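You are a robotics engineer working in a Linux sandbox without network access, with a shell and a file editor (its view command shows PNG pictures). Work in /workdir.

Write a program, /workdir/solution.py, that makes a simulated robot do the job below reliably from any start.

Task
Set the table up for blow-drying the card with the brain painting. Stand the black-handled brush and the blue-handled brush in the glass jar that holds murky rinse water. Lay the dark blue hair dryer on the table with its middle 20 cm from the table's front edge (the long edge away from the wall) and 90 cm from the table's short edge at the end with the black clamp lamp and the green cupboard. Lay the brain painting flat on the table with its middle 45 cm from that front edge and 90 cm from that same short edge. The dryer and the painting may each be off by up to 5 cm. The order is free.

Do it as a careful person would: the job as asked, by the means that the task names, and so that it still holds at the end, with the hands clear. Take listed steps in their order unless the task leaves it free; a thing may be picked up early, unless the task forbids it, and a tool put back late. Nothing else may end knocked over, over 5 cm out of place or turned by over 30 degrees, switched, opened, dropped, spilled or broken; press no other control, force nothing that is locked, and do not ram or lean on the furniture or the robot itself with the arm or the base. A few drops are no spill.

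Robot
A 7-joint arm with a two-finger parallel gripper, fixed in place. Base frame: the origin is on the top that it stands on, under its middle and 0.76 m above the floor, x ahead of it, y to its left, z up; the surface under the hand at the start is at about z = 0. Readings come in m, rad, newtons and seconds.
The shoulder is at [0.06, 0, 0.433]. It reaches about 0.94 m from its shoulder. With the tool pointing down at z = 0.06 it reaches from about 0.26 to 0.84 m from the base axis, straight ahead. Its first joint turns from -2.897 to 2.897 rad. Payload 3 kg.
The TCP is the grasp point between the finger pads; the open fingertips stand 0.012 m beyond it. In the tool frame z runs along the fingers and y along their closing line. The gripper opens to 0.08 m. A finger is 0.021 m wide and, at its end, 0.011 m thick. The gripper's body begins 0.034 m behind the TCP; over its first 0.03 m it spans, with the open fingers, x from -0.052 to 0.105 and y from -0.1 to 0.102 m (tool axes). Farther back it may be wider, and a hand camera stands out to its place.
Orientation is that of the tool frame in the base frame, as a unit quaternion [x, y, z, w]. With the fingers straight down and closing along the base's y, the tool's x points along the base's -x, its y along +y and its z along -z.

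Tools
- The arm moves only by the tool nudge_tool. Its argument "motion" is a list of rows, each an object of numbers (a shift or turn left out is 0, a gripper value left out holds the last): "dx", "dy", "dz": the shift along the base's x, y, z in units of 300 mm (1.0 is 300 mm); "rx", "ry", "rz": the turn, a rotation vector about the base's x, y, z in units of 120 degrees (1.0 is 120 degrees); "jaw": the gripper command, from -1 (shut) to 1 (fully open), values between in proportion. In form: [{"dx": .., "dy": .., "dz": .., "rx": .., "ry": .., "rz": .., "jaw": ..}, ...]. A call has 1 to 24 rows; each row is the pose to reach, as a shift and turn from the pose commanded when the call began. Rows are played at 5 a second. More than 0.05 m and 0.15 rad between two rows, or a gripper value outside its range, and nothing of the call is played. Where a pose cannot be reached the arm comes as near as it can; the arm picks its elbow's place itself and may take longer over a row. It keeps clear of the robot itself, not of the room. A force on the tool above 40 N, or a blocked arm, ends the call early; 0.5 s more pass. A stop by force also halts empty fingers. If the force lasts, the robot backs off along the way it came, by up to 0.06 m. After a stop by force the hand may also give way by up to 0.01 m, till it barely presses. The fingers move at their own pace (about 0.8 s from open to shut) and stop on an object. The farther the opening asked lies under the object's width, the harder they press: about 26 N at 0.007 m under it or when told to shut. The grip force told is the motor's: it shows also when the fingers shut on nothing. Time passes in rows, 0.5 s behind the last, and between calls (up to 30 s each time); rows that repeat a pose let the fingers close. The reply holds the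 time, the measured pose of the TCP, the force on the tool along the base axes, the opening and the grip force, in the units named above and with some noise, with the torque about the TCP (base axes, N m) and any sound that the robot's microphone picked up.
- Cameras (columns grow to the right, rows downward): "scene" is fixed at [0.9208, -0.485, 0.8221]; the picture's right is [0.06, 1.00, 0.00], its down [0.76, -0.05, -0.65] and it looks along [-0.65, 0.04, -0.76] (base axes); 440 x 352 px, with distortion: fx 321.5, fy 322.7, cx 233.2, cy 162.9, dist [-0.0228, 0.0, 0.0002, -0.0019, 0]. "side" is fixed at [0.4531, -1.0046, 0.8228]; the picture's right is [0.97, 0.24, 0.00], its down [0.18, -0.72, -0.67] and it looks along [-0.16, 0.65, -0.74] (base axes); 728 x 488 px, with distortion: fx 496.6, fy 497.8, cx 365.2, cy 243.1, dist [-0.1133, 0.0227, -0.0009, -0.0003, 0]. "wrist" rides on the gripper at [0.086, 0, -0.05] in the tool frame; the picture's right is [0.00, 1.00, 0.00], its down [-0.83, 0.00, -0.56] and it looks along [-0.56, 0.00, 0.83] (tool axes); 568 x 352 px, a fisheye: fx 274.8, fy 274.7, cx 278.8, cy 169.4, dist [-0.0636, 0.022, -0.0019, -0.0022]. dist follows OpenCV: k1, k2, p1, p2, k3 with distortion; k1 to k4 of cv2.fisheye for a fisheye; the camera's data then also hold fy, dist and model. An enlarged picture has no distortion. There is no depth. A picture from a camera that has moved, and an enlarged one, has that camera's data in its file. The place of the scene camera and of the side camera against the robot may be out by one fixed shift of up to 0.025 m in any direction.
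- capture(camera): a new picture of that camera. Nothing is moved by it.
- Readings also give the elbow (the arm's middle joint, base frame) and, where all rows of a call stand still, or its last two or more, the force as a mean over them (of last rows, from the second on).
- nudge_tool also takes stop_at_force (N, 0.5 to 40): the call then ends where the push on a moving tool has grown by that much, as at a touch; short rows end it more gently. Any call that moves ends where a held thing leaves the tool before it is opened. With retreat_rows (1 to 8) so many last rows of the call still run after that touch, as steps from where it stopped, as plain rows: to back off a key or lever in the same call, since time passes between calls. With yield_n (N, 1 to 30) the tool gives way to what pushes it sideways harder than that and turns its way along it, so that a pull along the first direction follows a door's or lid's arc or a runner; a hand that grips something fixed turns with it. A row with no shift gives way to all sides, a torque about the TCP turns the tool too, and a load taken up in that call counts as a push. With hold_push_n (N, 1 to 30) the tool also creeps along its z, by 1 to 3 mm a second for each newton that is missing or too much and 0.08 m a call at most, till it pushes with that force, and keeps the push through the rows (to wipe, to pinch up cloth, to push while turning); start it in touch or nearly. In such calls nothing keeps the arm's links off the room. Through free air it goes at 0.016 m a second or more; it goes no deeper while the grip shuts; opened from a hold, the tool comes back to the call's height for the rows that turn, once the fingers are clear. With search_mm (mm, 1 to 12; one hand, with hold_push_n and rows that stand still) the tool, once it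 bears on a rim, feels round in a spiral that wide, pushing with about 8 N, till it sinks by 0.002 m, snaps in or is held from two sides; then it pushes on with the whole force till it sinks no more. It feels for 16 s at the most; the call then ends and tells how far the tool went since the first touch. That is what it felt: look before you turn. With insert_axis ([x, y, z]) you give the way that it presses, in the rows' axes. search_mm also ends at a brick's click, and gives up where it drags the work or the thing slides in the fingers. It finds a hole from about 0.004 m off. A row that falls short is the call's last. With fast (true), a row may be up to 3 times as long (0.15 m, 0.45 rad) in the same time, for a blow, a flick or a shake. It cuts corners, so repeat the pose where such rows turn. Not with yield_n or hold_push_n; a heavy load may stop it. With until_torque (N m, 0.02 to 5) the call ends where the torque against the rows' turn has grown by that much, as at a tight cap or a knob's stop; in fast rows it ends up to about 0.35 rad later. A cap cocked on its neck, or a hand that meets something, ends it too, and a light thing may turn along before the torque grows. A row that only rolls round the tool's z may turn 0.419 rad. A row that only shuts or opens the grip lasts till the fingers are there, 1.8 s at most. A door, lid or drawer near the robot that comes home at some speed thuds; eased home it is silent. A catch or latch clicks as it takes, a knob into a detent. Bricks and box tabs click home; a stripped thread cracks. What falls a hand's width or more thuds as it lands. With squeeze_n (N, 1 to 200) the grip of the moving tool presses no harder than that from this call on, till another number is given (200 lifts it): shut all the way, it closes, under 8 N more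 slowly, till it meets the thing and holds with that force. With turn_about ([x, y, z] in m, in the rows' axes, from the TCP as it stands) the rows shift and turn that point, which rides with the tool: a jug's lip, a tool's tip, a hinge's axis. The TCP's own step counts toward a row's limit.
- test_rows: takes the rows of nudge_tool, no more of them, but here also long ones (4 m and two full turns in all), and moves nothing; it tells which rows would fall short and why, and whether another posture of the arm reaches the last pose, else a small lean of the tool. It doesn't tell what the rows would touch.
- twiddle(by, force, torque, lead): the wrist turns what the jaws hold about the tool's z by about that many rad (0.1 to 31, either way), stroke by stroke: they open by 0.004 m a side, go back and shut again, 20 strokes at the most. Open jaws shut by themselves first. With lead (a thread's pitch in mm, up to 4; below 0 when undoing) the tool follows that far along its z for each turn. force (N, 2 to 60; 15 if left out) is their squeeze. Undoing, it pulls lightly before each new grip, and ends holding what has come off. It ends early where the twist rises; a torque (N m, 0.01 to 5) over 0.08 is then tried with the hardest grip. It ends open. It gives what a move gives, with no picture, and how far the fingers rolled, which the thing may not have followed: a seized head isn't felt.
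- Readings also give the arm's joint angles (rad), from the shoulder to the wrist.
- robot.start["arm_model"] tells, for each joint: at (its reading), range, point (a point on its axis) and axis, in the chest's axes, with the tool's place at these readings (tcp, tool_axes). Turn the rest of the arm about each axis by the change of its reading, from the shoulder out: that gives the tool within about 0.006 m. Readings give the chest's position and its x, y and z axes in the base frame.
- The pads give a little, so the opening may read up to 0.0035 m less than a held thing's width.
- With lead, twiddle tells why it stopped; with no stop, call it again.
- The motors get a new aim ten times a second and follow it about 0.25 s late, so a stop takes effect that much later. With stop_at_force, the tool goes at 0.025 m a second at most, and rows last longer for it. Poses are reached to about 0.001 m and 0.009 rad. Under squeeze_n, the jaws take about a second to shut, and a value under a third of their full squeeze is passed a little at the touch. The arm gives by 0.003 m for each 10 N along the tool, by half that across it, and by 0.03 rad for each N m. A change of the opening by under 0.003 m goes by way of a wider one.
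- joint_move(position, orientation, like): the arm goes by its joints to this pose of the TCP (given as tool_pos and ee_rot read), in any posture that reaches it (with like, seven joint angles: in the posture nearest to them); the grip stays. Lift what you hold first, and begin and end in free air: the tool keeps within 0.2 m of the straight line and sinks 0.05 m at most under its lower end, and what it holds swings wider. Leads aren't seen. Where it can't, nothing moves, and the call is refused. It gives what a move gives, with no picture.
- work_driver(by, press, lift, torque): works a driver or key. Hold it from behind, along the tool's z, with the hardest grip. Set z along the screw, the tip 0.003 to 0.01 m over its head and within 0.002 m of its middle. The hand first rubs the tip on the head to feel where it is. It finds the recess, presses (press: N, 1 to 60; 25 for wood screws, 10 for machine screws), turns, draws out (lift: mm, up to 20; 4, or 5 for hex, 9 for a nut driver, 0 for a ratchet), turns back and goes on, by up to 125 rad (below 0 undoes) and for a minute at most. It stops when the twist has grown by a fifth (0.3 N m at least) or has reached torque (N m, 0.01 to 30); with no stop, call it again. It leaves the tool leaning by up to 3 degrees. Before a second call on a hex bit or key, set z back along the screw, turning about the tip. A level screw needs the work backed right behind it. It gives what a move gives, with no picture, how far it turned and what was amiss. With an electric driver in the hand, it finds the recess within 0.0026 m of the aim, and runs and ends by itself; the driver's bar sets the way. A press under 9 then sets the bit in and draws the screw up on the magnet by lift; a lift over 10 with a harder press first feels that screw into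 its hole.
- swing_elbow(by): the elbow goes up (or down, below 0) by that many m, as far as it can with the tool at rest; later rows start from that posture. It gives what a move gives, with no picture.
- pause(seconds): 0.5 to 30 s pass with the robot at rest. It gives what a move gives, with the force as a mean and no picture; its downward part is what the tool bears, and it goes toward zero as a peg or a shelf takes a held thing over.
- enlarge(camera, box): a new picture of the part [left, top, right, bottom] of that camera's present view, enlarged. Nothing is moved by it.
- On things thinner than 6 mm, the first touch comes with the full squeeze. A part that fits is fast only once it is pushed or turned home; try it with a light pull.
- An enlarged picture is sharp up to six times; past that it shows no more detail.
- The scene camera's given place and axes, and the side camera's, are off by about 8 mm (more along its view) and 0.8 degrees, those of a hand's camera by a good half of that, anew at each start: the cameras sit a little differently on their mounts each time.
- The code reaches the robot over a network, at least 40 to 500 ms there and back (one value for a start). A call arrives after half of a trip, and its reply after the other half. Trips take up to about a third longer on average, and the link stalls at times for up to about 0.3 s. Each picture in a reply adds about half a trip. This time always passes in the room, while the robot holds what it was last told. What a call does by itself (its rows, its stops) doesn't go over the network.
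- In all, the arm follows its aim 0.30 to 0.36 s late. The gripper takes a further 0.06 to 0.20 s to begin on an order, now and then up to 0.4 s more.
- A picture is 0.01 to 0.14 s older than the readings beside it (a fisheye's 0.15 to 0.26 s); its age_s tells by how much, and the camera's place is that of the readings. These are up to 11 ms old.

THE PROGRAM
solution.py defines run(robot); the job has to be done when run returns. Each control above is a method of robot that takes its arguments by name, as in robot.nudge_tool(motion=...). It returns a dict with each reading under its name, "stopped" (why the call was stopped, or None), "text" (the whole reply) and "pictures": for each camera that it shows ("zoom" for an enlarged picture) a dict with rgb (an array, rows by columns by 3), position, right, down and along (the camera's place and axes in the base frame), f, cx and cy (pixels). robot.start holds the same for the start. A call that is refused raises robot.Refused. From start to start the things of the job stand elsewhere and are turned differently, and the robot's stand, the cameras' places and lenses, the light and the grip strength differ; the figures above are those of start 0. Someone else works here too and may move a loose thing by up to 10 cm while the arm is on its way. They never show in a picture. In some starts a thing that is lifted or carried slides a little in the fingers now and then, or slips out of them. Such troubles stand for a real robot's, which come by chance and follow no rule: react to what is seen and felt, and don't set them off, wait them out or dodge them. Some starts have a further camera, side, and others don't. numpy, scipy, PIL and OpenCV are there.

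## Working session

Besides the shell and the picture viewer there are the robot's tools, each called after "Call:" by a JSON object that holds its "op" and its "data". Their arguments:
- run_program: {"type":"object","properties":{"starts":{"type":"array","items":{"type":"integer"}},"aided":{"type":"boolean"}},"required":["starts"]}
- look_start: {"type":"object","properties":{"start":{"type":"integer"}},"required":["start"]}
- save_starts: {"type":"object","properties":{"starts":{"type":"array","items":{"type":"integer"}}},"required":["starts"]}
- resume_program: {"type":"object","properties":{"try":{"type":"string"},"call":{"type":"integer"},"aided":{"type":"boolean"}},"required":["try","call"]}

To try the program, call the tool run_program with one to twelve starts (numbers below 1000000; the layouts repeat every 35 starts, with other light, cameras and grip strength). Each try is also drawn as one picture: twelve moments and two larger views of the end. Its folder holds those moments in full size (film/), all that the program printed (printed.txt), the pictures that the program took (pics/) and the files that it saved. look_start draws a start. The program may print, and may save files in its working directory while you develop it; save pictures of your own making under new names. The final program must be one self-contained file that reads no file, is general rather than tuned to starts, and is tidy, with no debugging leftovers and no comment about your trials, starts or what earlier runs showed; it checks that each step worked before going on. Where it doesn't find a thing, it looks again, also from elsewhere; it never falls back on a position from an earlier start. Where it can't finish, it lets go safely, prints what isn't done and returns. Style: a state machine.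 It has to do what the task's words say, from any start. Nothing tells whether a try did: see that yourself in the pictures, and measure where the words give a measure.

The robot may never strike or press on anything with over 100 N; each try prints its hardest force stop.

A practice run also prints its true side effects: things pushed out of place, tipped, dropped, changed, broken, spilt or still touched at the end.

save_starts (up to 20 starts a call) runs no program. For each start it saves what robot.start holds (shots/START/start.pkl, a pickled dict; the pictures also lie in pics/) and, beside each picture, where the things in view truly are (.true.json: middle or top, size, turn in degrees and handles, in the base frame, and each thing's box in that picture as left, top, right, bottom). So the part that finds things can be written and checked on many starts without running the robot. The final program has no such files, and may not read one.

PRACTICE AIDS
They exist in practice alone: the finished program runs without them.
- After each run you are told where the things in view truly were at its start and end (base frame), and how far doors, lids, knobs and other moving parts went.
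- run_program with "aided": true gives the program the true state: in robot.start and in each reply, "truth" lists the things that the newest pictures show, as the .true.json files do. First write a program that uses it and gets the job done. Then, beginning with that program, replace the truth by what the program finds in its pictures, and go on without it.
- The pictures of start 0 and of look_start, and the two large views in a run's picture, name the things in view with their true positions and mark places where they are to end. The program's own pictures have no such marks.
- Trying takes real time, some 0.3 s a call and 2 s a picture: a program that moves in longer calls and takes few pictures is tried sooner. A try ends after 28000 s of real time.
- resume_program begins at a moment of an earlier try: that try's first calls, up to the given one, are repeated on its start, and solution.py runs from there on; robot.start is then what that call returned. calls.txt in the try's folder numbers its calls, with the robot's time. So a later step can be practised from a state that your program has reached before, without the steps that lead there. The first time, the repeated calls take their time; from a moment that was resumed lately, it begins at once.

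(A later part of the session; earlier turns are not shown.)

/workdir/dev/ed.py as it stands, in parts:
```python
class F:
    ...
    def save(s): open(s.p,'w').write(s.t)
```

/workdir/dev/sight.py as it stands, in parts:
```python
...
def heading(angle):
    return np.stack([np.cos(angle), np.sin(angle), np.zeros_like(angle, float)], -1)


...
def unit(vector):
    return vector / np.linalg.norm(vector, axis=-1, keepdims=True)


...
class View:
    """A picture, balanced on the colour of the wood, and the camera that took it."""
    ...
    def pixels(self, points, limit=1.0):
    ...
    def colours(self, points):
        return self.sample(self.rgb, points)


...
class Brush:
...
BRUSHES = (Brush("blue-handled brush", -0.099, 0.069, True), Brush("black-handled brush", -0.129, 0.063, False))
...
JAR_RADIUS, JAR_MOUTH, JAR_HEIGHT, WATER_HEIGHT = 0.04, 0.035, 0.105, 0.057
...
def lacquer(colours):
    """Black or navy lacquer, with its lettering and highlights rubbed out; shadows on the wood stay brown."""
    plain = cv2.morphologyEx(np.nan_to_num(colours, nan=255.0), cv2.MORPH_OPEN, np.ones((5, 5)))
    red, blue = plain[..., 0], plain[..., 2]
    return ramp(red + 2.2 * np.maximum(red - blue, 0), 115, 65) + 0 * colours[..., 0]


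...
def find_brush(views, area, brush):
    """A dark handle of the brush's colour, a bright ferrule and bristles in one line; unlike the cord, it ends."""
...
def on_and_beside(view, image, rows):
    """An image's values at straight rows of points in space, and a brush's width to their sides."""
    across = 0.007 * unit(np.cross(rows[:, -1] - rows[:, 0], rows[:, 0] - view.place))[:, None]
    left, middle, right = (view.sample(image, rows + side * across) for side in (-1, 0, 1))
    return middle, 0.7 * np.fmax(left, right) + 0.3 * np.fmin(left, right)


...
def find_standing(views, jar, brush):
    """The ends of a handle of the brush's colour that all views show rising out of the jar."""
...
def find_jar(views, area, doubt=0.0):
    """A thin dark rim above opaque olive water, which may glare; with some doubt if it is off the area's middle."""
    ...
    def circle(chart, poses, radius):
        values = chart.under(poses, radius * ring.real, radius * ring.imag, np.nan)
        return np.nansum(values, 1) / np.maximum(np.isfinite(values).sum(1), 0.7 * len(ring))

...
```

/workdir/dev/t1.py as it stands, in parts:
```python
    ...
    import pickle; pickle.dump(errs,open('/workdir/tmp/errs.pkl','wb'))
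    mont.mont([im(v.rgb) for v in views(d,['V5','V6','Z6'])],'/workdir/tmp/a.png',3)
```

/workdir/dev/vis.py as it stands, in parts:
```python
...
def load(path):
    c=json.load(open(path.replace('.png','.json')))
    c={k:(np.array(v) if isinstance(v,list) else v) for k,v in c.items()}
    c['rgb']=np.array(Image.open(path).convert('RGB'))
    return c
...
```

Call:
{"op": "run_program", "data": {"starts": [350,354,366,367,369,370,373,375,378,380,381,383], "aided": false}}

```text
start 350: the program ran to its end; ended at 660 s after 363 calls; force stops 0; side effects: none; picture: runs/039_start350/film.png
truly, at the start (base frame, m): flat brush middle [0.368, -0.551, 0.004], turned -45.0 degrees; rinse water jar middle [0.14, -0.452, 0.053], turned -116.0 degrees; round brush middle [0.256, -0.674, 0.004], turned 161.0 degrees; hair dryer middle [0.492, -0.438, 0.046], turned 66.0 degrees; work table front strip top [0.265, -0.654, 0.0], turned -45.0 degrees; brain painting middle [0.553, -0.32, 0.001]
truly, at the end (base frame, m): flat brush middle [0.158, -0.457, 0.088], turned -160.0 degrees; rinse water jar middle [0.14, -0.452, 0.053], turned -116.0 degrees; round brush middle [0.149, -0.45, 0.075], turned -168.0 degrees; hair dryer middle [0.392, -0.678, 0.046], turned 21.0 degrees; work table front strip top [0.265, -0.654, 0.0], turned -45.0 degrees; brain painting middle [0.568, -0.492, 0.001]; paint-stained table middle top [0.439, -0.368, 0.0], turned -45.0 degrees; cool shot button middle [0.417, -0.655, 0.031], slid to -0.0 (shut 0.0, open 0.004); dryer filter lid middle [0.471, -0.571, 0.047], turned to -0.0 degrees (shut 0.0, open 110.0); dryer speed switch middle [0.448, -0.67, 0.045], slid to -0.0 (shut 0.0, open 0.016)
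truly, parts that move: cool shot button slides from 0 (shut) to 4 (open) mm: -0 at the start, -0 to -0 on the way, -0 at the end; dryer speed switch slides from 0 (shut) to 16 (open) mm: -0 at the start, -0 to -0 on the way, -0 at the end; dryer filter lid turns from 0 (shut) to 110 (open) degrees: -0 at the start, -0 to -0 on the way, -0 at the end; dryer heat switch slides from 0 (shut) to 16 (open) mm: 16 at the start, 16 to 16 on the way, 16 at the end
GRASP_BRUSH: the fingers have not closed on the black-handled brush
Done.

start 354: the program ran to its end; ended at 421 s after 262 calls; force stops 0; side effects: none; picture: runs/039_start354/film.png
truly, at the start (base frame, m): flat brush middle [0.368, -0.551, 0.004], turned -45.0 degrees; rinse water jar middle [0.087, -0.317, 0.053], turned 88.0 degrees; round brush middle [0.224, -0.604, 0.004], turned 0.0 degrees; hair dryer middle [0.571, -0.502, 0.046], turned -176.0 degrees; work table front strip top [0.265, -0.654, 0.0], turned -45.0 degrees; brain painting middle [0.553, -0.32, 0.001]; paint-stained table middle top [0.439, -0.368, 0.0], turned -45.0 degrees; black lamp head middle [0.442, -0.039, 0.422], turned to -0.0 degrees (shut -25.0, open 40.0)
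truly, at the end (base frame, m): flat brush middle [0.101, -0.308, 0.087], turned -128.0 degrees; rinse water jar middle [0.087, -0.317, 0.053], turned 88.0 degrees; round brush middle [0.095, -0.304, 0.08], turned -116.0 degrees; hair dryer middle [0.396, -0.675, 0.047], turned 53.0 degrees; work table front strip top [0.265, -0.654, 0.0], turned -45.0 degrees; brain painting middle [0.564, -0.498, 0.001]; paint-stained table middle top [0.439, -0.368, 0.0], turned -45.0 degrees
truly, parts that move: black lamp head turns from -25 (shut) to 40 (open) degrees: -0 at the start, -0 to -0 on the way, -0 at the end; dryer filter lid turns from 0 (shut) to 110 (open) degrees: -0 at the start, -0 to -0 on the way, -0 at the end; dryer speed switch slides from 0 (shut) to 16 (open) mm: -0 at the start, -0 to -0 on the way, -0 at the end; dryer heat switch slides from 0 (shut) to 16 (open) mm: 16 at the start, 16 to 16 on the way, 16 at the end; white lamp head turns from -25 (shut) to 40 (open) degrees: -0 at the start, -0 to -0 on the way, -0 at the end; cool shot button slides from 0 (shut) to 4 (open) mm: -0 at the start, -0 to -0 on the way, -0 at the end
Done.

start 366: the program ran to its end; ended at 418 s after 251 calls; force stops 0; side effects: none; picture: runs/039_start366/film.png
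truly, at the start (base frame, m): flat brush middle [0.309, 0.131, 0.004], turned -88.0 degrees; rinse water jar middle [0.241, -0.193, 0.053], turned 45.0 degrees; round brush middle [0.52, 0.175, 0.004], turned 45.0 degrees; hair dryer middle [0.502, 0.363, 0.046], turned 145.0 degrees; work table front strip top [0.513, 0.124, 0.0], turned 45.0 degrees; brain painting middle [0.179, 0.412, 0.001]; paint-stained table middle top [0.226, 0.297, 0.0], turned 45.0 degrees
truly, at the end (base frame, m): flat brush middle [0.228, -0.205, 0.087], turned 19.0 degrees; rinse water jar middle [0.241, -0.193, 0.053], turned 45.0 degrees; round brush middle [0.221, -0.199, 0.084], turned 16.0 degrees; hair dryer middle [0.535, 0.254, 0.046], turned 143.0 degrees; work table front strip top [0.513, 0.124, 0.0], turned 45.0 degrees; brain painting middle [0.352, 0.43, 0.001]; paint-stained table middle top [0.226, 0.297, 0.0], turned 45.0 degrees
truly, parts that move: cool shot button slides from 0 (shut) to 4 (open) mm: -0 at the start, -0 to -0 on the way, -0 at the end; dryer speed switch slides from 0 (shut) to 16 (open) mm: -0 at the start, -0 to -0 on the way, -0 at the end; dryer heat switch slides from 0 (shut) to 16 (open) mm: 16 at the start, 16 to 16 on the way, 16 at the end; dryer filter lid turns from 0 (shut) to 110 (open) degrees: -0 at the start, -0 to -0 on the way, -0 at the end; white lamp head turns from -25 (shut) to 40 (open) degrees: -0 at the start, -0 to -0 on the way, -0 at the end; black lamp head turns from -25 (shut) to 40 (open) degrees: -0 at the start, -0 to -0 on the way, -0 at the end
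Done.

start 367: the program ran to its end; ended at 442 s after 253 calls; force stops 0; side effects: none; picture: runs/039_start367/film.png
truly, at the start (base frame, m): flat brush middle [0.404, -0.313, 0.004], turned 73.0 degrees; rinse water jar middle [0.028, -0.449, 0.053], turned 140.0 degrees; round brush middle [0.267, -0.543, 0.004], turned 153.0 degrees; hair dryer middle [0.585, -0.715, 0.046], turned 47.0 degrees; work table front strip top [0.265, -0.654, 0.0], turned -45.0 degrees; brain painting middle [0.553, -0.32, 0.001]; paint-stained table middle top [0.438, -0.368, 0.0], turned -45.0 degrees; black lamp head middle [0.442, -0.039, 0.422], turned to -0.0 degrees (shut -25.0, open 40.0); white lamp head middle [0.846, -0.311, 0.442], turned to -0.0 degrees (shut -25.0, open 40.0)
truly, at the end (base frame, m): flat brush middle [0.044, -0.456, 0.087], turned -179.0 degrees; rinse water jar middle [0.028, -0.449, 0.053], turned 140.0 degrees; round brush middle [0.046, -0.448, 0.082], turned -179.0 degrees; hair dryer middle [0.394, -0.681, 0.046], turned 51.0 degrees; work table front strip top [0.265, -0.654, 0.0], turned -45.0 degrees; brain painting middle [0.565, -0.494, 0.001]; paint-stained table middle top [0.438, -0.368, 0.0], turned -45.0 degrees
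truly, parts that move: black lamp head turns from -25 (shut) to 40 (open) degrees: -0 at the start, -0 to -0 on the way, -0 at the end; white lamp head turns from -25 (shut) to 40 (open) degrees: -0 at the start, -0 to -0 on the way, -0 at the end; dryer filter lid turns from 0 (shut) to 110 (open) degrees: -0 at the start, -0 to -0 on the way, -0 at the end; dryer speed switch slides from 0 (shut) to 16 (open) mm: -0 at the start, -0 to -0 on the way, -0 at the end; dryer heat switch slides from 0 (shut) to 16 (open) mm: 16 at the start, 16 to 16 on the way, 16 at the end; cool shot button slides from 0 (shut) to 4 (open) mm: -0 at the start, -0 to -0 on the way, -0 at the end
Done.

start 369: the program ran to its end; ended at 518 s after 320 calls; force stops 0; side effects: none; picture: runs/039_start369/film.png
truly, at the start (base frame, m): flat brush middle [0.28, 0.286, 0.004], turned -126.0 degrees; rinse water jar middle [0.278, -0.199, 0.053], turned 97.0 degrees; round brush middle [0.595, 0.109, 0.004], turned 56.0 degrees; hair dryer middle [0.449, 0.458, 0.046], turned -40.0 degrees; work table front strip top [0.513, 0.124, 0.0], turned 45.0 degrees; brain painting middle [0.179, 0.412, 0.001]; paint-stained table middle top [0.226, 0.297, 0.0], turned 45.0 degrees; white lamp head middle [0.17, 0.704, 0.442], turned to -0.0 degrees (shut -25.0, open 40.0); black lamp head middle [-0.102, 0.301, 0.422], turned to -0.0 degrees (shut -25.0, open 40.0); sepia paint pan middle [0.137, 0.536, 0.008], turned 47.0 degrees; yellow ochre paint pan middle [0.12, 0.518, 0.008], turned 47.0 degrees; white paint pan middle [0.154, 0.554, 0.008], turned 47.0 degrees; sponge strip middle [0.166, 0.574, 0.01]; olive green paint pan middle [0.103, 0.5, 0.008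], turned 47.0 degrees; paint box with a sponge middle [0.124, 0.526, 0.009], turned 47.0 degrees; viridian paint pan middle [0.086, 0.482, 0.008], turned 47.0 degrees
truly, at the end (base frame, m): flat brush middle [0.282, -0.183, 0.086], turned -113.0 degrees; rinse water jar middle [0.278, -0.199, 0.053], turned 97.0 degrees; round brush middle [0.291, -0.182, 0.084], turned -128.0 degrees; hair dryer middle [0.533, 0.234, 0.046], turned 86.0 degrees; work table front strip top [0.513, 0.124, 0.0], turned 45.0 degrees; brain painting middle [0.356, 0.42, 0.001]; paint-stained table middle top [0.226, 0.297, 0.0], turned 45.0 degrees
truly, parts that move: white lamp head turns from -25 (shut) to 40 (open) degrees: -0 at the start, -0 to -0 on the way, -0 at the end; black lamp head turns from -25 (shut) to 40 (open) degrees: -0 at the start, -0 to -0 on the way, -0 at the end; dryer filter lid turns from 0 (shut) to 110 (open) degrees: -0 at the start, -0 to -0 on the way, -0 at the end; dryer heat switch slides from 0 (shut) to 16 (open) mm: 16 at the start, 16 to 16 on the way, 16 at the end; dryer speed switch slides from 0 (shut) to 16 (open) mm: -0 at the start, -0 to -0 on the way, -0 at the end; cool shot button slides from 0 (shut) to 4 (open) mm: -0 at the start, -0 to -0 on the way, -0 at the end
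GRASP_DRYER: a motion ended early (stopped in row 7: the held thing left the tool; the commanded pose is now the measured one)
Done.

start 370: the program ran to its end; ended at 497 s after 316 calls; force stops 0; side effects: none; picture: runs/039_start370/film.png
truly, at the start (base frame, m): flat brush middle [0.423, -0.42, 0.004], turned -84.0 degrees; rinse water jar middle [0.098, -0.428, 0.053], turned -110.0 degrees; round brush middle [0.326, -0.712, 0.004], turned -122.0 degrees; hair dryer middle [0.569, -0.768, 0.046], turned 43.0 degrees; work table front strip top [0.265, -0.654, 0.0], turned -45.0 degrees; brain painting middle [0.553, -0.32, 0.001]; paint-stained table middle top [0.439, -0.368, 0.0], turned -45.0 degrees; black lamp head middle [0.442, -0.039, 0.422], turned to -0.0 degrees (shut -25.0, open 40.0); blank card middle [0.392, -0.074, 0.0]
truly, at the end (base frame, m): flat brush middle [0.089, -0.413, 0.087], turned -34.0 degrees; rinse water jar middle [0.098, -0.428, 0.053], turned -110.0 degrees; round brush middle [0.089, -0.424, 0.076], turned -40.0 degrees; hair dryer middle [0.398, -0.679, 0.046], turned 51.0 degrees; work table front strip top [0.265, -0.654, 0.0], turned -45.0 degrees; brain painting middle [0.566, -0.497, 0.001]; paint-stained table middle top [0.439, -0.368, 0.0], turned -45.0 degrees; dryer filter lid middle [0.413, -0.547, 0.047], turned to -0.0 degrees (shut 0.0, open 110.0)
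truly, parts that move: black lamp head turns from -25 (shut) to 40 (open) degrees: -0 at the start, -0 to -0 on the way, -0 at the end; dryer filter lid turns from 0 (shut) to 110 (open) degrees: -0 at the start, -0 to -0 on the way, -0 at the end; dryer speed switch slides from 0 (shut) to 16 (open) mm: -0 at the start, -0 to -0 on the way, -0 at the end; dryer heat switch slides from 0 (shut) to 16 (open) mm: 16 at the start, 16 to 16 on the way, 16 at the end; cool shot button slides from 0 (shut) to 4 (open) mm: -0 at the start, -0 to -0 on the way, -0 at the end; white lamp head turns from -25 (shut) to 40 (open) degrees: -0 at the start, -0 to -0 on the way, -0 at the end
GRASP_BRUSH: the fingers have not closed on the black-handled brush
Done.

start 373: the program ran to its end; ended at 569 s after 315 calls; force stops 0; side effects: none; picture: runs/039_start373/film.png
truly, at the start (base frame, m): flat brush middle [0.368, -0.551, 0.004], turned -45.0 degrees; rinse water jar middle [0.091, -0.547, 0.053], turned 175.0 degrees; round brush middle [0.222, -0.583, 0.004], turned 56.0 degrees; hair dryer middle [0.641, -0.521, 0.046], turned -135.0 degrees; work table front strip top [0.265, -0.654, 0.0], turned -45.0 degrees; brain painting middle [0.553, -0.32, 0.001]; paint-stained table middle top [0.439, -0.368, 0.0], turned -45.0 degrees; black lamp head middle [0.442, -0.039, 0.422], turned to -0.0 degrees (shut -25.0, open 40.0); dryer heat switch middle [0.577, -0.539, 0.041], slid to 0.016 (shut 0.0, open 0.016); dryer speed switch middle [0.594, -0.551, 0.045], slid to -0.0 (shut 0.0, open 0.016)
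truly, at the end (base frame, m): flat brush middle [0.102, -0.536, 0.086], turned -134.0 degrees; rinse water jar middle [0.091, -0.547, 0.053], turned 175.0 degrees; round brush middle [0.097, -0.528, 0.083], turned -143.0 degrees; hair dryer middle [0.387, -0.673, 0.046], turned -54.0 degrees; work table front strip top [0.265, -0.654, 0.0], turned -45.0 degrees; brain painting middle [0.567, -0.491, 0.001]; paint-stained table middle top [0.439, -0.368, 0.0], turned -45.0 degrees; dryer speed switch middle [0.409, -0.725, 0.045], slid to -0.0 (shut 0.0, open 0.016); dryer heat switch middle [0.396, -0.74, 0.041], slid to 0.016 (shut 0.0, open 0.016); cool shot button middle [0.416, -0.691, 0.031], slid to -0.0 (shut 0.0, open 0.004)
truly, parts that move: black lamp head turns from -25 (shut) to 40 (open) degrees: -0 at the start, -0 to -0 on the way, -0 at the end; dryer heat switch slides from 0 (shut) to 16 (open) mm: 16 at the start, 16 to 16 on the way, 16 at the end; dryer speed switch slides from 0 (shut) to 16 (open) mm: -0 at the start, -0 to -0 on the way, -0 at the end; dryer filter lid turns from 0 (shut) to 110 (open) degrees: -0 at the start, -0 to -0 on the way, -0 at the end; cool shot button slides from 0 (shut) to 4 (open) mm: -0 at the start, -0 to -0 on the way, -0 at the end; white lamp head turns from -25 (shut) to 40 (open) degrees: -0 at the start, -0 to -0 on the way, -0 at the end
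Done.

start 375: the program ran to its end; ended at 705 s after 361 calls; force stops 0; side effects: none; picture: runs/039_start375/film.png
truly, at the start (base frame, m): flat brush middle [0.231, -0.364, 0.004], turned 55.0 degrees; rinse water jar middle [0.089, -0.576, 0.053], turned 43.0 degrees; round brush middle [0.386, -0.789, 0.004], turned -65.0 degrees; hair dryer middle [0.555, -0.525, 0.046], turned 131.0 degrees; work table front strip top [0.265, -0.654, 0.0], turned -45.0 degrees; brain painting middle [0.553, -0.32, 0.001]; paint-stained table middle top [0.439, -0.368, 0.0], turned -45.0 degrees; dryer filter lid middle [0.427, -0.486, 0.047], turned to -0.0 degrees (shut 0.0, open 110.0)
truly, at the end (base frame, m): flat brush middle [0.107, -0.573, 0.087], turned -150.0 degrees; rinse water jar middle [0.089, -0.576, 0.053], turned 43.0 degrees; round brush middle [0.096, -0.567, 0.076], turned -154.0 degrees; hair dryer middle [0.398, -0.673, 0.046], turned 81.0 degrees; work table front strip top [0.265, -0.654, 0.0], turned -45.0 degrees; brain painting middle [0.57, -0.493, 0.001]; paint-stained table middle top [0.439, -0.368, 0.0], turned -45.0 degrees; dryer filter lid middle [0.345, -0.551, 0.047], turned to -0.0 degrees (shut 0.0, open 110.0); cool shot button middle [0.39, -0.64, 0.031], slid to -0.0 (shut 0.0, open 0.004); dryer speed switch middle [0.419, -0.622, 0.045], slid to -0.0 (shut 0.0, open 0.016); dryer heat switch middle [0.439, -0.621, 0.041], slid to 0.016 (shut 0.0, open 0.016)
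truly, parts that move: dryer filter lid turns from 0 (shut) to 110 (open) degrees: -0 at the start, -0 to -0 on the way, -0 at the end; cool shot button slides from 0 (shut) to 4 (open) mm: -0 at the start, -0 to -0 on the way, -0 at the end; dryer speed switch slides from 0 (shut) to 16 (open) mm: -0 at the start, -0 to -0 on the way, -0 at the end; dryer heat switch slides from 0 (shut) to 16 (open) mm: 16 at the start, 16 to 16 on the way, 16 at the end; black lamp head turns from -25 (shut) to 40 (open) degrees: -0 at the start, -0 to -0 on the way, -0 at the end; white lamp head turns from -25 (shut) to 40 (open) degrees: -0 at the start, -0 to -0 on the way, -0 at the end
Done.

start 378: the program ran to its end; ended at 544 s after 369 calls; force stops 0; side effects: none; picture: runs/039_start378/film.png
truly, at the start (base frame, m): flat brush middle [0.25, -0.405, 0.004], turned 106.0 degrees; rinse water jar middle [-0.009, -0.426, 0.053], turned -6.0 degrees; round brush middle [0.181, -0.597, 0.004], turned -128.0 degrees; hair dryer middle [0.58, -0.513, 0.046], turned 122.0 degrees; work table front strip top [0.265, -0.654, 0.0], turned -45.0 degrees; brain painting middle [0.553, -0.32, 0.001]; paint-stained table middle top [0.438, -0.368, 0.0], turned -45.0 degrees; black lamp head middle [0.442, -0.039, 0.422], turned to -0.0 degrees (shut -25.0, open 40.0); dryer filter lid middle [0.46, -0.455, 0.047], turned to -0.0 degrees (shut 0.0, open 110.0)
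truly, at the end (base frame, m): flat brush middle [0.005, -0.447, 0.095], turned 101.0 degrees; rinse water jar middle [-0.009, -0.426, 0.053], turned -6.0 degrees; round brush middle [-0.028, -0.432, 0.083], turned 19.0 degrees; hair dryer middle [0.397, -0.669, 0.046], turned 104.0 degrees; work table front strip top [0.265, -0.654, 0.0], turned -45.0 degrees; brain painting middle [0.559, -0.496, 0.001]; paint-stained table middle top [0.438, -0.368, 0.0], turned -45.0 degrees; dryer filter lid middle [0.301, -0.577, 0.047], turned to -0.0 degrees (shut 0.0, open 110.0)
truly, parts that move: black lamp head turns from -25 (shut) to 40 (open) degrees: -0 at the start, -0 to -0 on the way, -0 at the end; dryer filter lid turns from 0 (shut) to 110 (open) degrees: -0 at the start, -0 to -0 on the way, -0 at the end; dryer speed switch slides from 0 (shut) to 16 (open) mm: -0 at the start, -0 to -0 on the way, -0 at the end; dryer heat switch slides from 0 (shut) to 16 (open) mm: 16 at the start, 16 to 16 on the way, 16 at the end; cool shot button slides from 0 (shut) to 4 (open) mm: -0 at the start, -0 to -0 on the way, -0 at the end; white lamp head turns from -25 (shut) to 40 (open) degrees: -0 at the start, -0 to -0 on the way, -0 at the end
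Done.

start 380: the program ran to its end; ended at 753 s after 439 calls; force stops 0; side effects: none; picture: runs/039_start380/film.png
truly, at the start (base frame, m): flat brush middle [0.349, -0.446, 0.004], turned -96.0 degrees; rinse water jar middle [0.154, -0.592, 0.053], turned -98.0 degrees; round brush middle [0.323, -0.776, 0.004], turned -161.0 degrees; hair dryer middle [0.572, -0.546, 0.046], turned 47.0 degrees; work table front strip top [0.265, -0.654, 0.0], turned -45.0 degrees; brain painting middle [0.553, -0.32, 0.001]; paint-stained table middle top [0.439, -0.368, 0.0], turned -45.0 degrees; black lamp head middle [0.442, -0.039, 0.422], turned to -0.0 degrees (shut -25.0, open 40.0); dryer filter lid middle [0.596, -0.415, 0.047], turned to -0.0 degrees (shut 0.0, open 110.0)
truly, at the end (base frame, m): flat brush middle [0.139, -0.585, 0.086], turned -15.0 degrees; rinse water jar middle [0.154, -0.592, 0.053], turned -98.0 degrees; round brush middle [0.142, -0.598, 0.077], turned -25.0 degrees; hair dryer middle [0.395, -0.68, 0.046], turned 21.0 degrees; work table front strip top [0.265, -0.654, 0.0], turned -45.0 degrees; brain painting middle [0.567, -0.499, 0.001]; paint-stained table middle top [0.439, -0.368, 0.0], turned -45.0 degrees; cool shot button middle [0.42, -0.657, 0.031], slid to -0.0 (shut 0.0, open 0.004); dryer speed switch middle [0.45, -0.672, 0.045], slid to -0.0 (shut 0.0, open 0.016); dryer filter lid middle [0.474, -0.573, 0.047], turned to -0.0 degrees (shut 0.0, open 110.0); dryer heat switch middle [0.461, -0.689, 0.041], slid to 0.016 (shut 0.0, open 0.016)
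truly, parts that move: black lamp head turns from -25 (shut) to 40 (open) degrees: -0 at the start, -0 to -0 on the way, -0 at the end; dryer filter lid turns from 0 (shut) to 110 (open) degrees: -0 at the start, -0 to -0 on the way, -0 at the end; cool shot button slides from 0 (shut) to 4 (open) mm: -0 at the start, -0 to -0 on the way, -0 at the end; dryer speed switch slides from 0 (shut) to 16 (open) mm: -0 at the start, -0 to -0 on the way, -0 at the end; dryer heat switch slides from 0 (shut) to 16 (open) mm: 16 at the start, 16 to 16 on the way, 16 at the end; white lamp head turns from -25 (shut) to 40 (open) degrees: -0 at the start, -0 to -0 on the way, -0 at the end
FETCH_BRUSH: the blue-handled brush has not come along
Done.

start 381: the program ran to its end; ended at 600 s after 397 calls; force stops 0; side effects: none; picture: runs/039_start381/film.png
truly, at the start (base frame, m): flat brush middle [0.282, -0.43, 0.004], turned -163.0 degrees; rinse water jar middle [0.073, -0.337, 0.053], turned -86.0 degrees; round brush middle [0.386, -0.725, 0.004], turned 31.0 degrees; hair dryer middle [0.606, -0.545, 0.046], turned -37.0 degrees; work table front strip top [0.265, -0.654, 0.0], turned -45.0 degrees; brain painting middle [0.553, -0.32, 0.001]; paint-stained table middle top [0.439, -0.368, 0.0], turned -45.0 degrees; black lamp head middle [0.442, -0.039, 0.422], turned to -0.0 degrees (shut -25.0, open 40.0); white lamp head middle [0.846, -0.311, 0.442], turned to -0.0 degrees (shut -25.0, open 40.0); indigo paint pan middle [0.516, -0.128, 0.008], turned -43.0 degrees; violet paint pan middle [0.534, -0.144, 0.008], turned -43.0 degrees; sap green paint pan middle [0.552, -0.161, 0.008], turned -43.0 degrees; burnt sienna paint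 pan middle [0.57, -0.178, 0.008], turned -43.0 degrees; speckled paint box middle [0.561, -0.165, 0.009], turned -43.0 degrees
truly, at the end (base frame, m): flat brush middle [0.085, -0.325, 0.088], turned -147.0 degrees; rinse water jar middle [0.073, -0.337, 0.053], turned -86.0 degrees; round brush middle [0.075, -0.319, 0.078], turned -159.0 degrees; hair dryer middle [0.391, -0.675, 0.046], turned 36.0 degrees; work table front strip top [0.265, -0.654, 0.0], turned -45.0 degrees; brain painting middle [0.562, -0.495, 0.001]; paint-stained table middle top [0.439, -0.368, 0.0], turned -45.0 degrees
truly, parts that move: black lamp head turns from -25 (shut) to 40 (open) degrees: -0 at the start, -0 to -0 on the way, -0 at the end; white lamp head turns from -25 (shut) to 40 (open) degrees: -0 at the start, -0 to -0 on the way, -0 at the end; cool shot button slides from 0 (shut) to 4 (open) mm: -0 at the start, -0 to -0 on the way, -0 at the end; dryer heat switch slides from 0 (shut) to 16 (open) mm: 16 at the start, 16 to 16 on the way, 16 at the end; dryer speed switch slides from 0 (shut) to 16 (open) mm: -0 at the start, -0 to -0 on the way, -0 at the end; dryer filter lid turns from 0 (shut) to 110 (open) degrees: -0 at the start, -0 to -0 on the way, -0 at the end
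STAND_BRUSH: the black-handled brush is not seen standing in the jar
Done.

start 383: the program ran to its end; ended at 559 s after 320 calls; force stops 0; side effects: none; picture: runs/039_start383/film.png
truly, at the start (base frame, m): flat brush middle [0.246, -0.379, 0.004], turned 21.0 degrees; rinse water jar middle [0.019, -0.444, 0.053], turned 163.0 degrees; round brush middle [0.238, -0.645, 0.004], turned 103.0 degrees; hair dryer middle [0.525, -0.51, 0.046], turned 84.0 degrees; work table front strip top [0.265, -0.654, 0.0], turned -45.0 degrees; brain painting middle [0.553, -0.32, 0.001]; paint-stained table middle top [0.439, -0.368, 0.0], turned -45.0 degrees; black lamp head middle [0.442, -0.039, 0.422], turned to -0.0 degrees (shut -25.0, open 40.0); dryer filter lid middle [0.466, -0.39, 0.047], turned to -0.0 degrees (shut 0.0, open 110.0); blank card middle [0.392, -0.074, 0.0]; indigo paint pan middle [0.516, -0.128, 0.008], turned -43.0 degrees
truly, at the end (base frame, m): flat brush middle [0.02, -0.426, 0.087], turned -123.0 degrees; rinse water jar middle [0.019, -0.444, 0.053], turned 163.0 degrees; round brush middle [0.029, -0.427, 0.083], turned -119.0 degrees; hair dryer middle [0.406, -0.672, 0.046], turned 77.0 degrees; work table front strip top [0.265, -0.654, 0.0], turned -45.0 degrees; brain painting middle [0.57, -0.497, 0.001]; paint-stained table middle top [0.439, -0.368, 0.0], turned -45.0 degrees
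truly, parts that move: black lamp head turns from -25 (shut) to 40 (open) degrees: -0 at the start, -0 to -0 on the way, -0 at the end; dryer filter lid turns from 0 (shut) to 110 (open) degrees: -0 at the start, -0 to -0 on the way, -0 at the end; dryer speed switch slides from 0 (shut) to 16 (open) mm: -0 at the start, -0 to -0 on the way, -0 at the end; cool shot button slides from 0 (shut) to 4 (open) mm: -0 at the start, -0 to -0 on the way, -0 at the end; dryer heat switch slides from 0 (shut) to 16 (open) mm: 16 at the start, 16 to 16 on the way, 16 at the end; white lamp head turns from -25 (shut) to 40 (open) degrees: -0 at the start, -0 to -0 on the way, -0 at the end
GRASP_BRUSH: the fingers have not closed on the black-handled brush
Done.
```

```bash
cd /workdir; cat > dev/g1.py <<'E'
import sys,glob,json,numpy as np
sys.path.insert(0,'/workdir/dev')
from sight import *
from PIL import Image
def view(f):
    d=json.load(open(f[:-4]+'.json')); d['rgb']=np.array(Image.open(f).convert('RGB'))
    for k in('position','right','down','along'): d[k]=np.array(d[k])
    return View(d)
if __name__=='__main__':
  for run in sys.argv[1:]:
    print(run); last=None
    for f in sorted(glob.glob('/workdir/runs/%s/pics/*_wrist.png'%run)+glob.glob('/workdir/runs/%s/pics/*_zoom.png'%run)):
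        n=int(f.split('/')[-1][:3])
        if n<30 or n>290: continue
        v=view(f)
        if v.place[2]>0.6: continue
        hit=v.place-v.axes[2]*v.place[2]/v.axes[2,2]
        r=find_brush([v],(hit,0.0,0.2,0.2),BRUSHES[1])
        if r and r.score>0.5:
            p=np.append(r.place[:2]-0.033*heading(r.yaw)[:2],np.degrees(r.yaw))
            print('  ',n,f[-8:-4],'h%.2f'%v.place[2],np.round(p,3),'%.2f'%r.score)
E
(python3 dev/g1.py 039_start370 039_start383 > tmp/g1a.txt &  python3 dev/g1.py 039_start350 > tmp/g1b.txt; wait); cat tmp/g1a.txt tmp/g1b.txt; ls runs/039_start381/pics | grep png | sed -n 20,45p | tr '\n' ' '
```

```text
039_start370
   60 rist h0.37 [  0.423  -0.424 -85.289] 0.84
   61 zoom h0.37 [  0.422  -0.427 -85.719] 0.86
   67 rist h0.37 [  0.415  -0.417 -85.719] 0.77
   68 zoom h0.37 [  0.415  -0.415 -85.719] 0.86
   137 rist h0.21 [  0.422  -0.425 -85.925] 0.87
   194 zoom h0.38 [  0.333  -0.463 -81.925] 0.75
   203 rist h0.18 [  0.341  -0.455 -81.628] 0.59
039_start383
   66 zoom h0.37 [ 0.245 -0.377 21.289] 0.70
   134 rist h0.21 [ 0.24  -0.382 21.289] 0.63
   202 rist h0.18 [ 0.213 -0.3   -1.495] 0.90
039_start350
   71 rist h0.37 [  0.357  -0.559 -44.562] 0.51
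   72 zoom h0.37 [  0.359  -0.558 -44.859] 0.64
   135 rist h0.21 [  0.357  -0.551 -45.215] 0.63
   163 rist h0.37 [  0.298  -0.623 -46.372] 0.70
   189 zoom h0.38 [  0.293  -0.615 -46.917] 0.68
   204 rist h0.18 [  0.291  -0.612 -46.802] 0.68
   223 rist h0.37 [  0.299  -0.714 -34.372] 0.72
   224 zoom h0.37 [  0.3    -0.712 -34.149] 0.81
   265 rist h0.18 [  0.289  -0.707 -34.802] 0.63
064_zoom.png 069_wrist.png 070_zoom.png 075_zoom.png 080_zoom.png 085_zoom.png 090_wrist.png 106_zoom.png 110_zoom.png 121_zoom.png 125_zoom.png 130_zoom.png 136_wrist.png 137_zoom.png 141_wrist.png 142_zoom.png 149_wrist.png 150_zoom.png 155_wrist.png 156_zoom.png 163_wrist.png 164_zoom.png 168_wrist.png 169_zoom.png 174_zoom.png 178_zoom.png 
```

```bash
cd /workdir; python3 - <<'E'
import sys; sys.path.insert(0,'dev')
from g1 import *
import sight
vs=[view('runs/039_start381/pics/%d_zoom.png'%n) for n in (121,125,130)]
jar=find_jar(vs,(np.array([.073,-.337,0]),0.0,.16,.16)); print(jar)
got={}; bf=sight.best_fit
def g(f,*a):
    r=bf(f,*a); got['r']=r; return r
sight.best_fit=g
print(find_standing(vs,jar.place,BRUSHES[1]),got)
b=got['r'][0]; foot=jar.place+[*b[:2],.008]; d=unit(jar.place+[*b[2:],JAR_HEIGHT]-foot)
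ims=[]
for v in vs:
    h=(foot+np.linspace(.08,.182,12)[:,None]*d)[None]
    on,be=on_and_beside(v,lacquer(v.rgb),h); print(np.round(on,1),np.round(be,1),np.round(v.colours(h)[0].mean(0)))
    im=np.ascontiguousarray(v.rgb.clip(0,255).astype('u1')); im2=np.repeat((lacquer(v.rgb)*255).astype('u1')[...,None],3,2).copy()
    for p in v.pixels(h[0]): cv2.circle(im2,p.astype(int).tolist(),1,(255,0,0),-1)
    ims.append(np.vstack([im,im2]))
Image.fromarray(np.hstack(ims)).save('tmp/a.png')
E
```

```text
Sighting(place=array([ 0.07132, -0.33832,  0.     ]), yaw=np.float64(0.0), score=np.float64(0.3304979734950595), side=1)
[[ 0.07204    -0.34932     0.008     ]
 [ 0.11616392 -0.36798929  0.19392616]] {'r': (array([ 0.00072, -0.011  ,  0.02374, -0.02074]), np.float64(0.3146312349708321))}
[[0.  0.  0.1 0.4 0.5 0.9 1.  1.  1.  1.  1.  1. ]] [[0.6 0.3 0.  0.  0.  0.  0.  0.  0.  0.  0.  0. ]] [44. 34. 26.]
[[0.7 0.9 1.  1.  1.  1.  1.  1.  1.  1.  1.  1. ]] [[0.  0.  0.1 0.  0.  0.  0.  0.  0.  0.  0.  0. ]] [22. 19. 16.]
[[0.1 0.1 0.2 0.4 0.5 0.7 0.9 0.9 1.  1.  1.  1. ]] [[0. 0. 0. 0. 0. 0. 0. 0. 0. 0. 0. 0.]] [39. 28. 20.]
```

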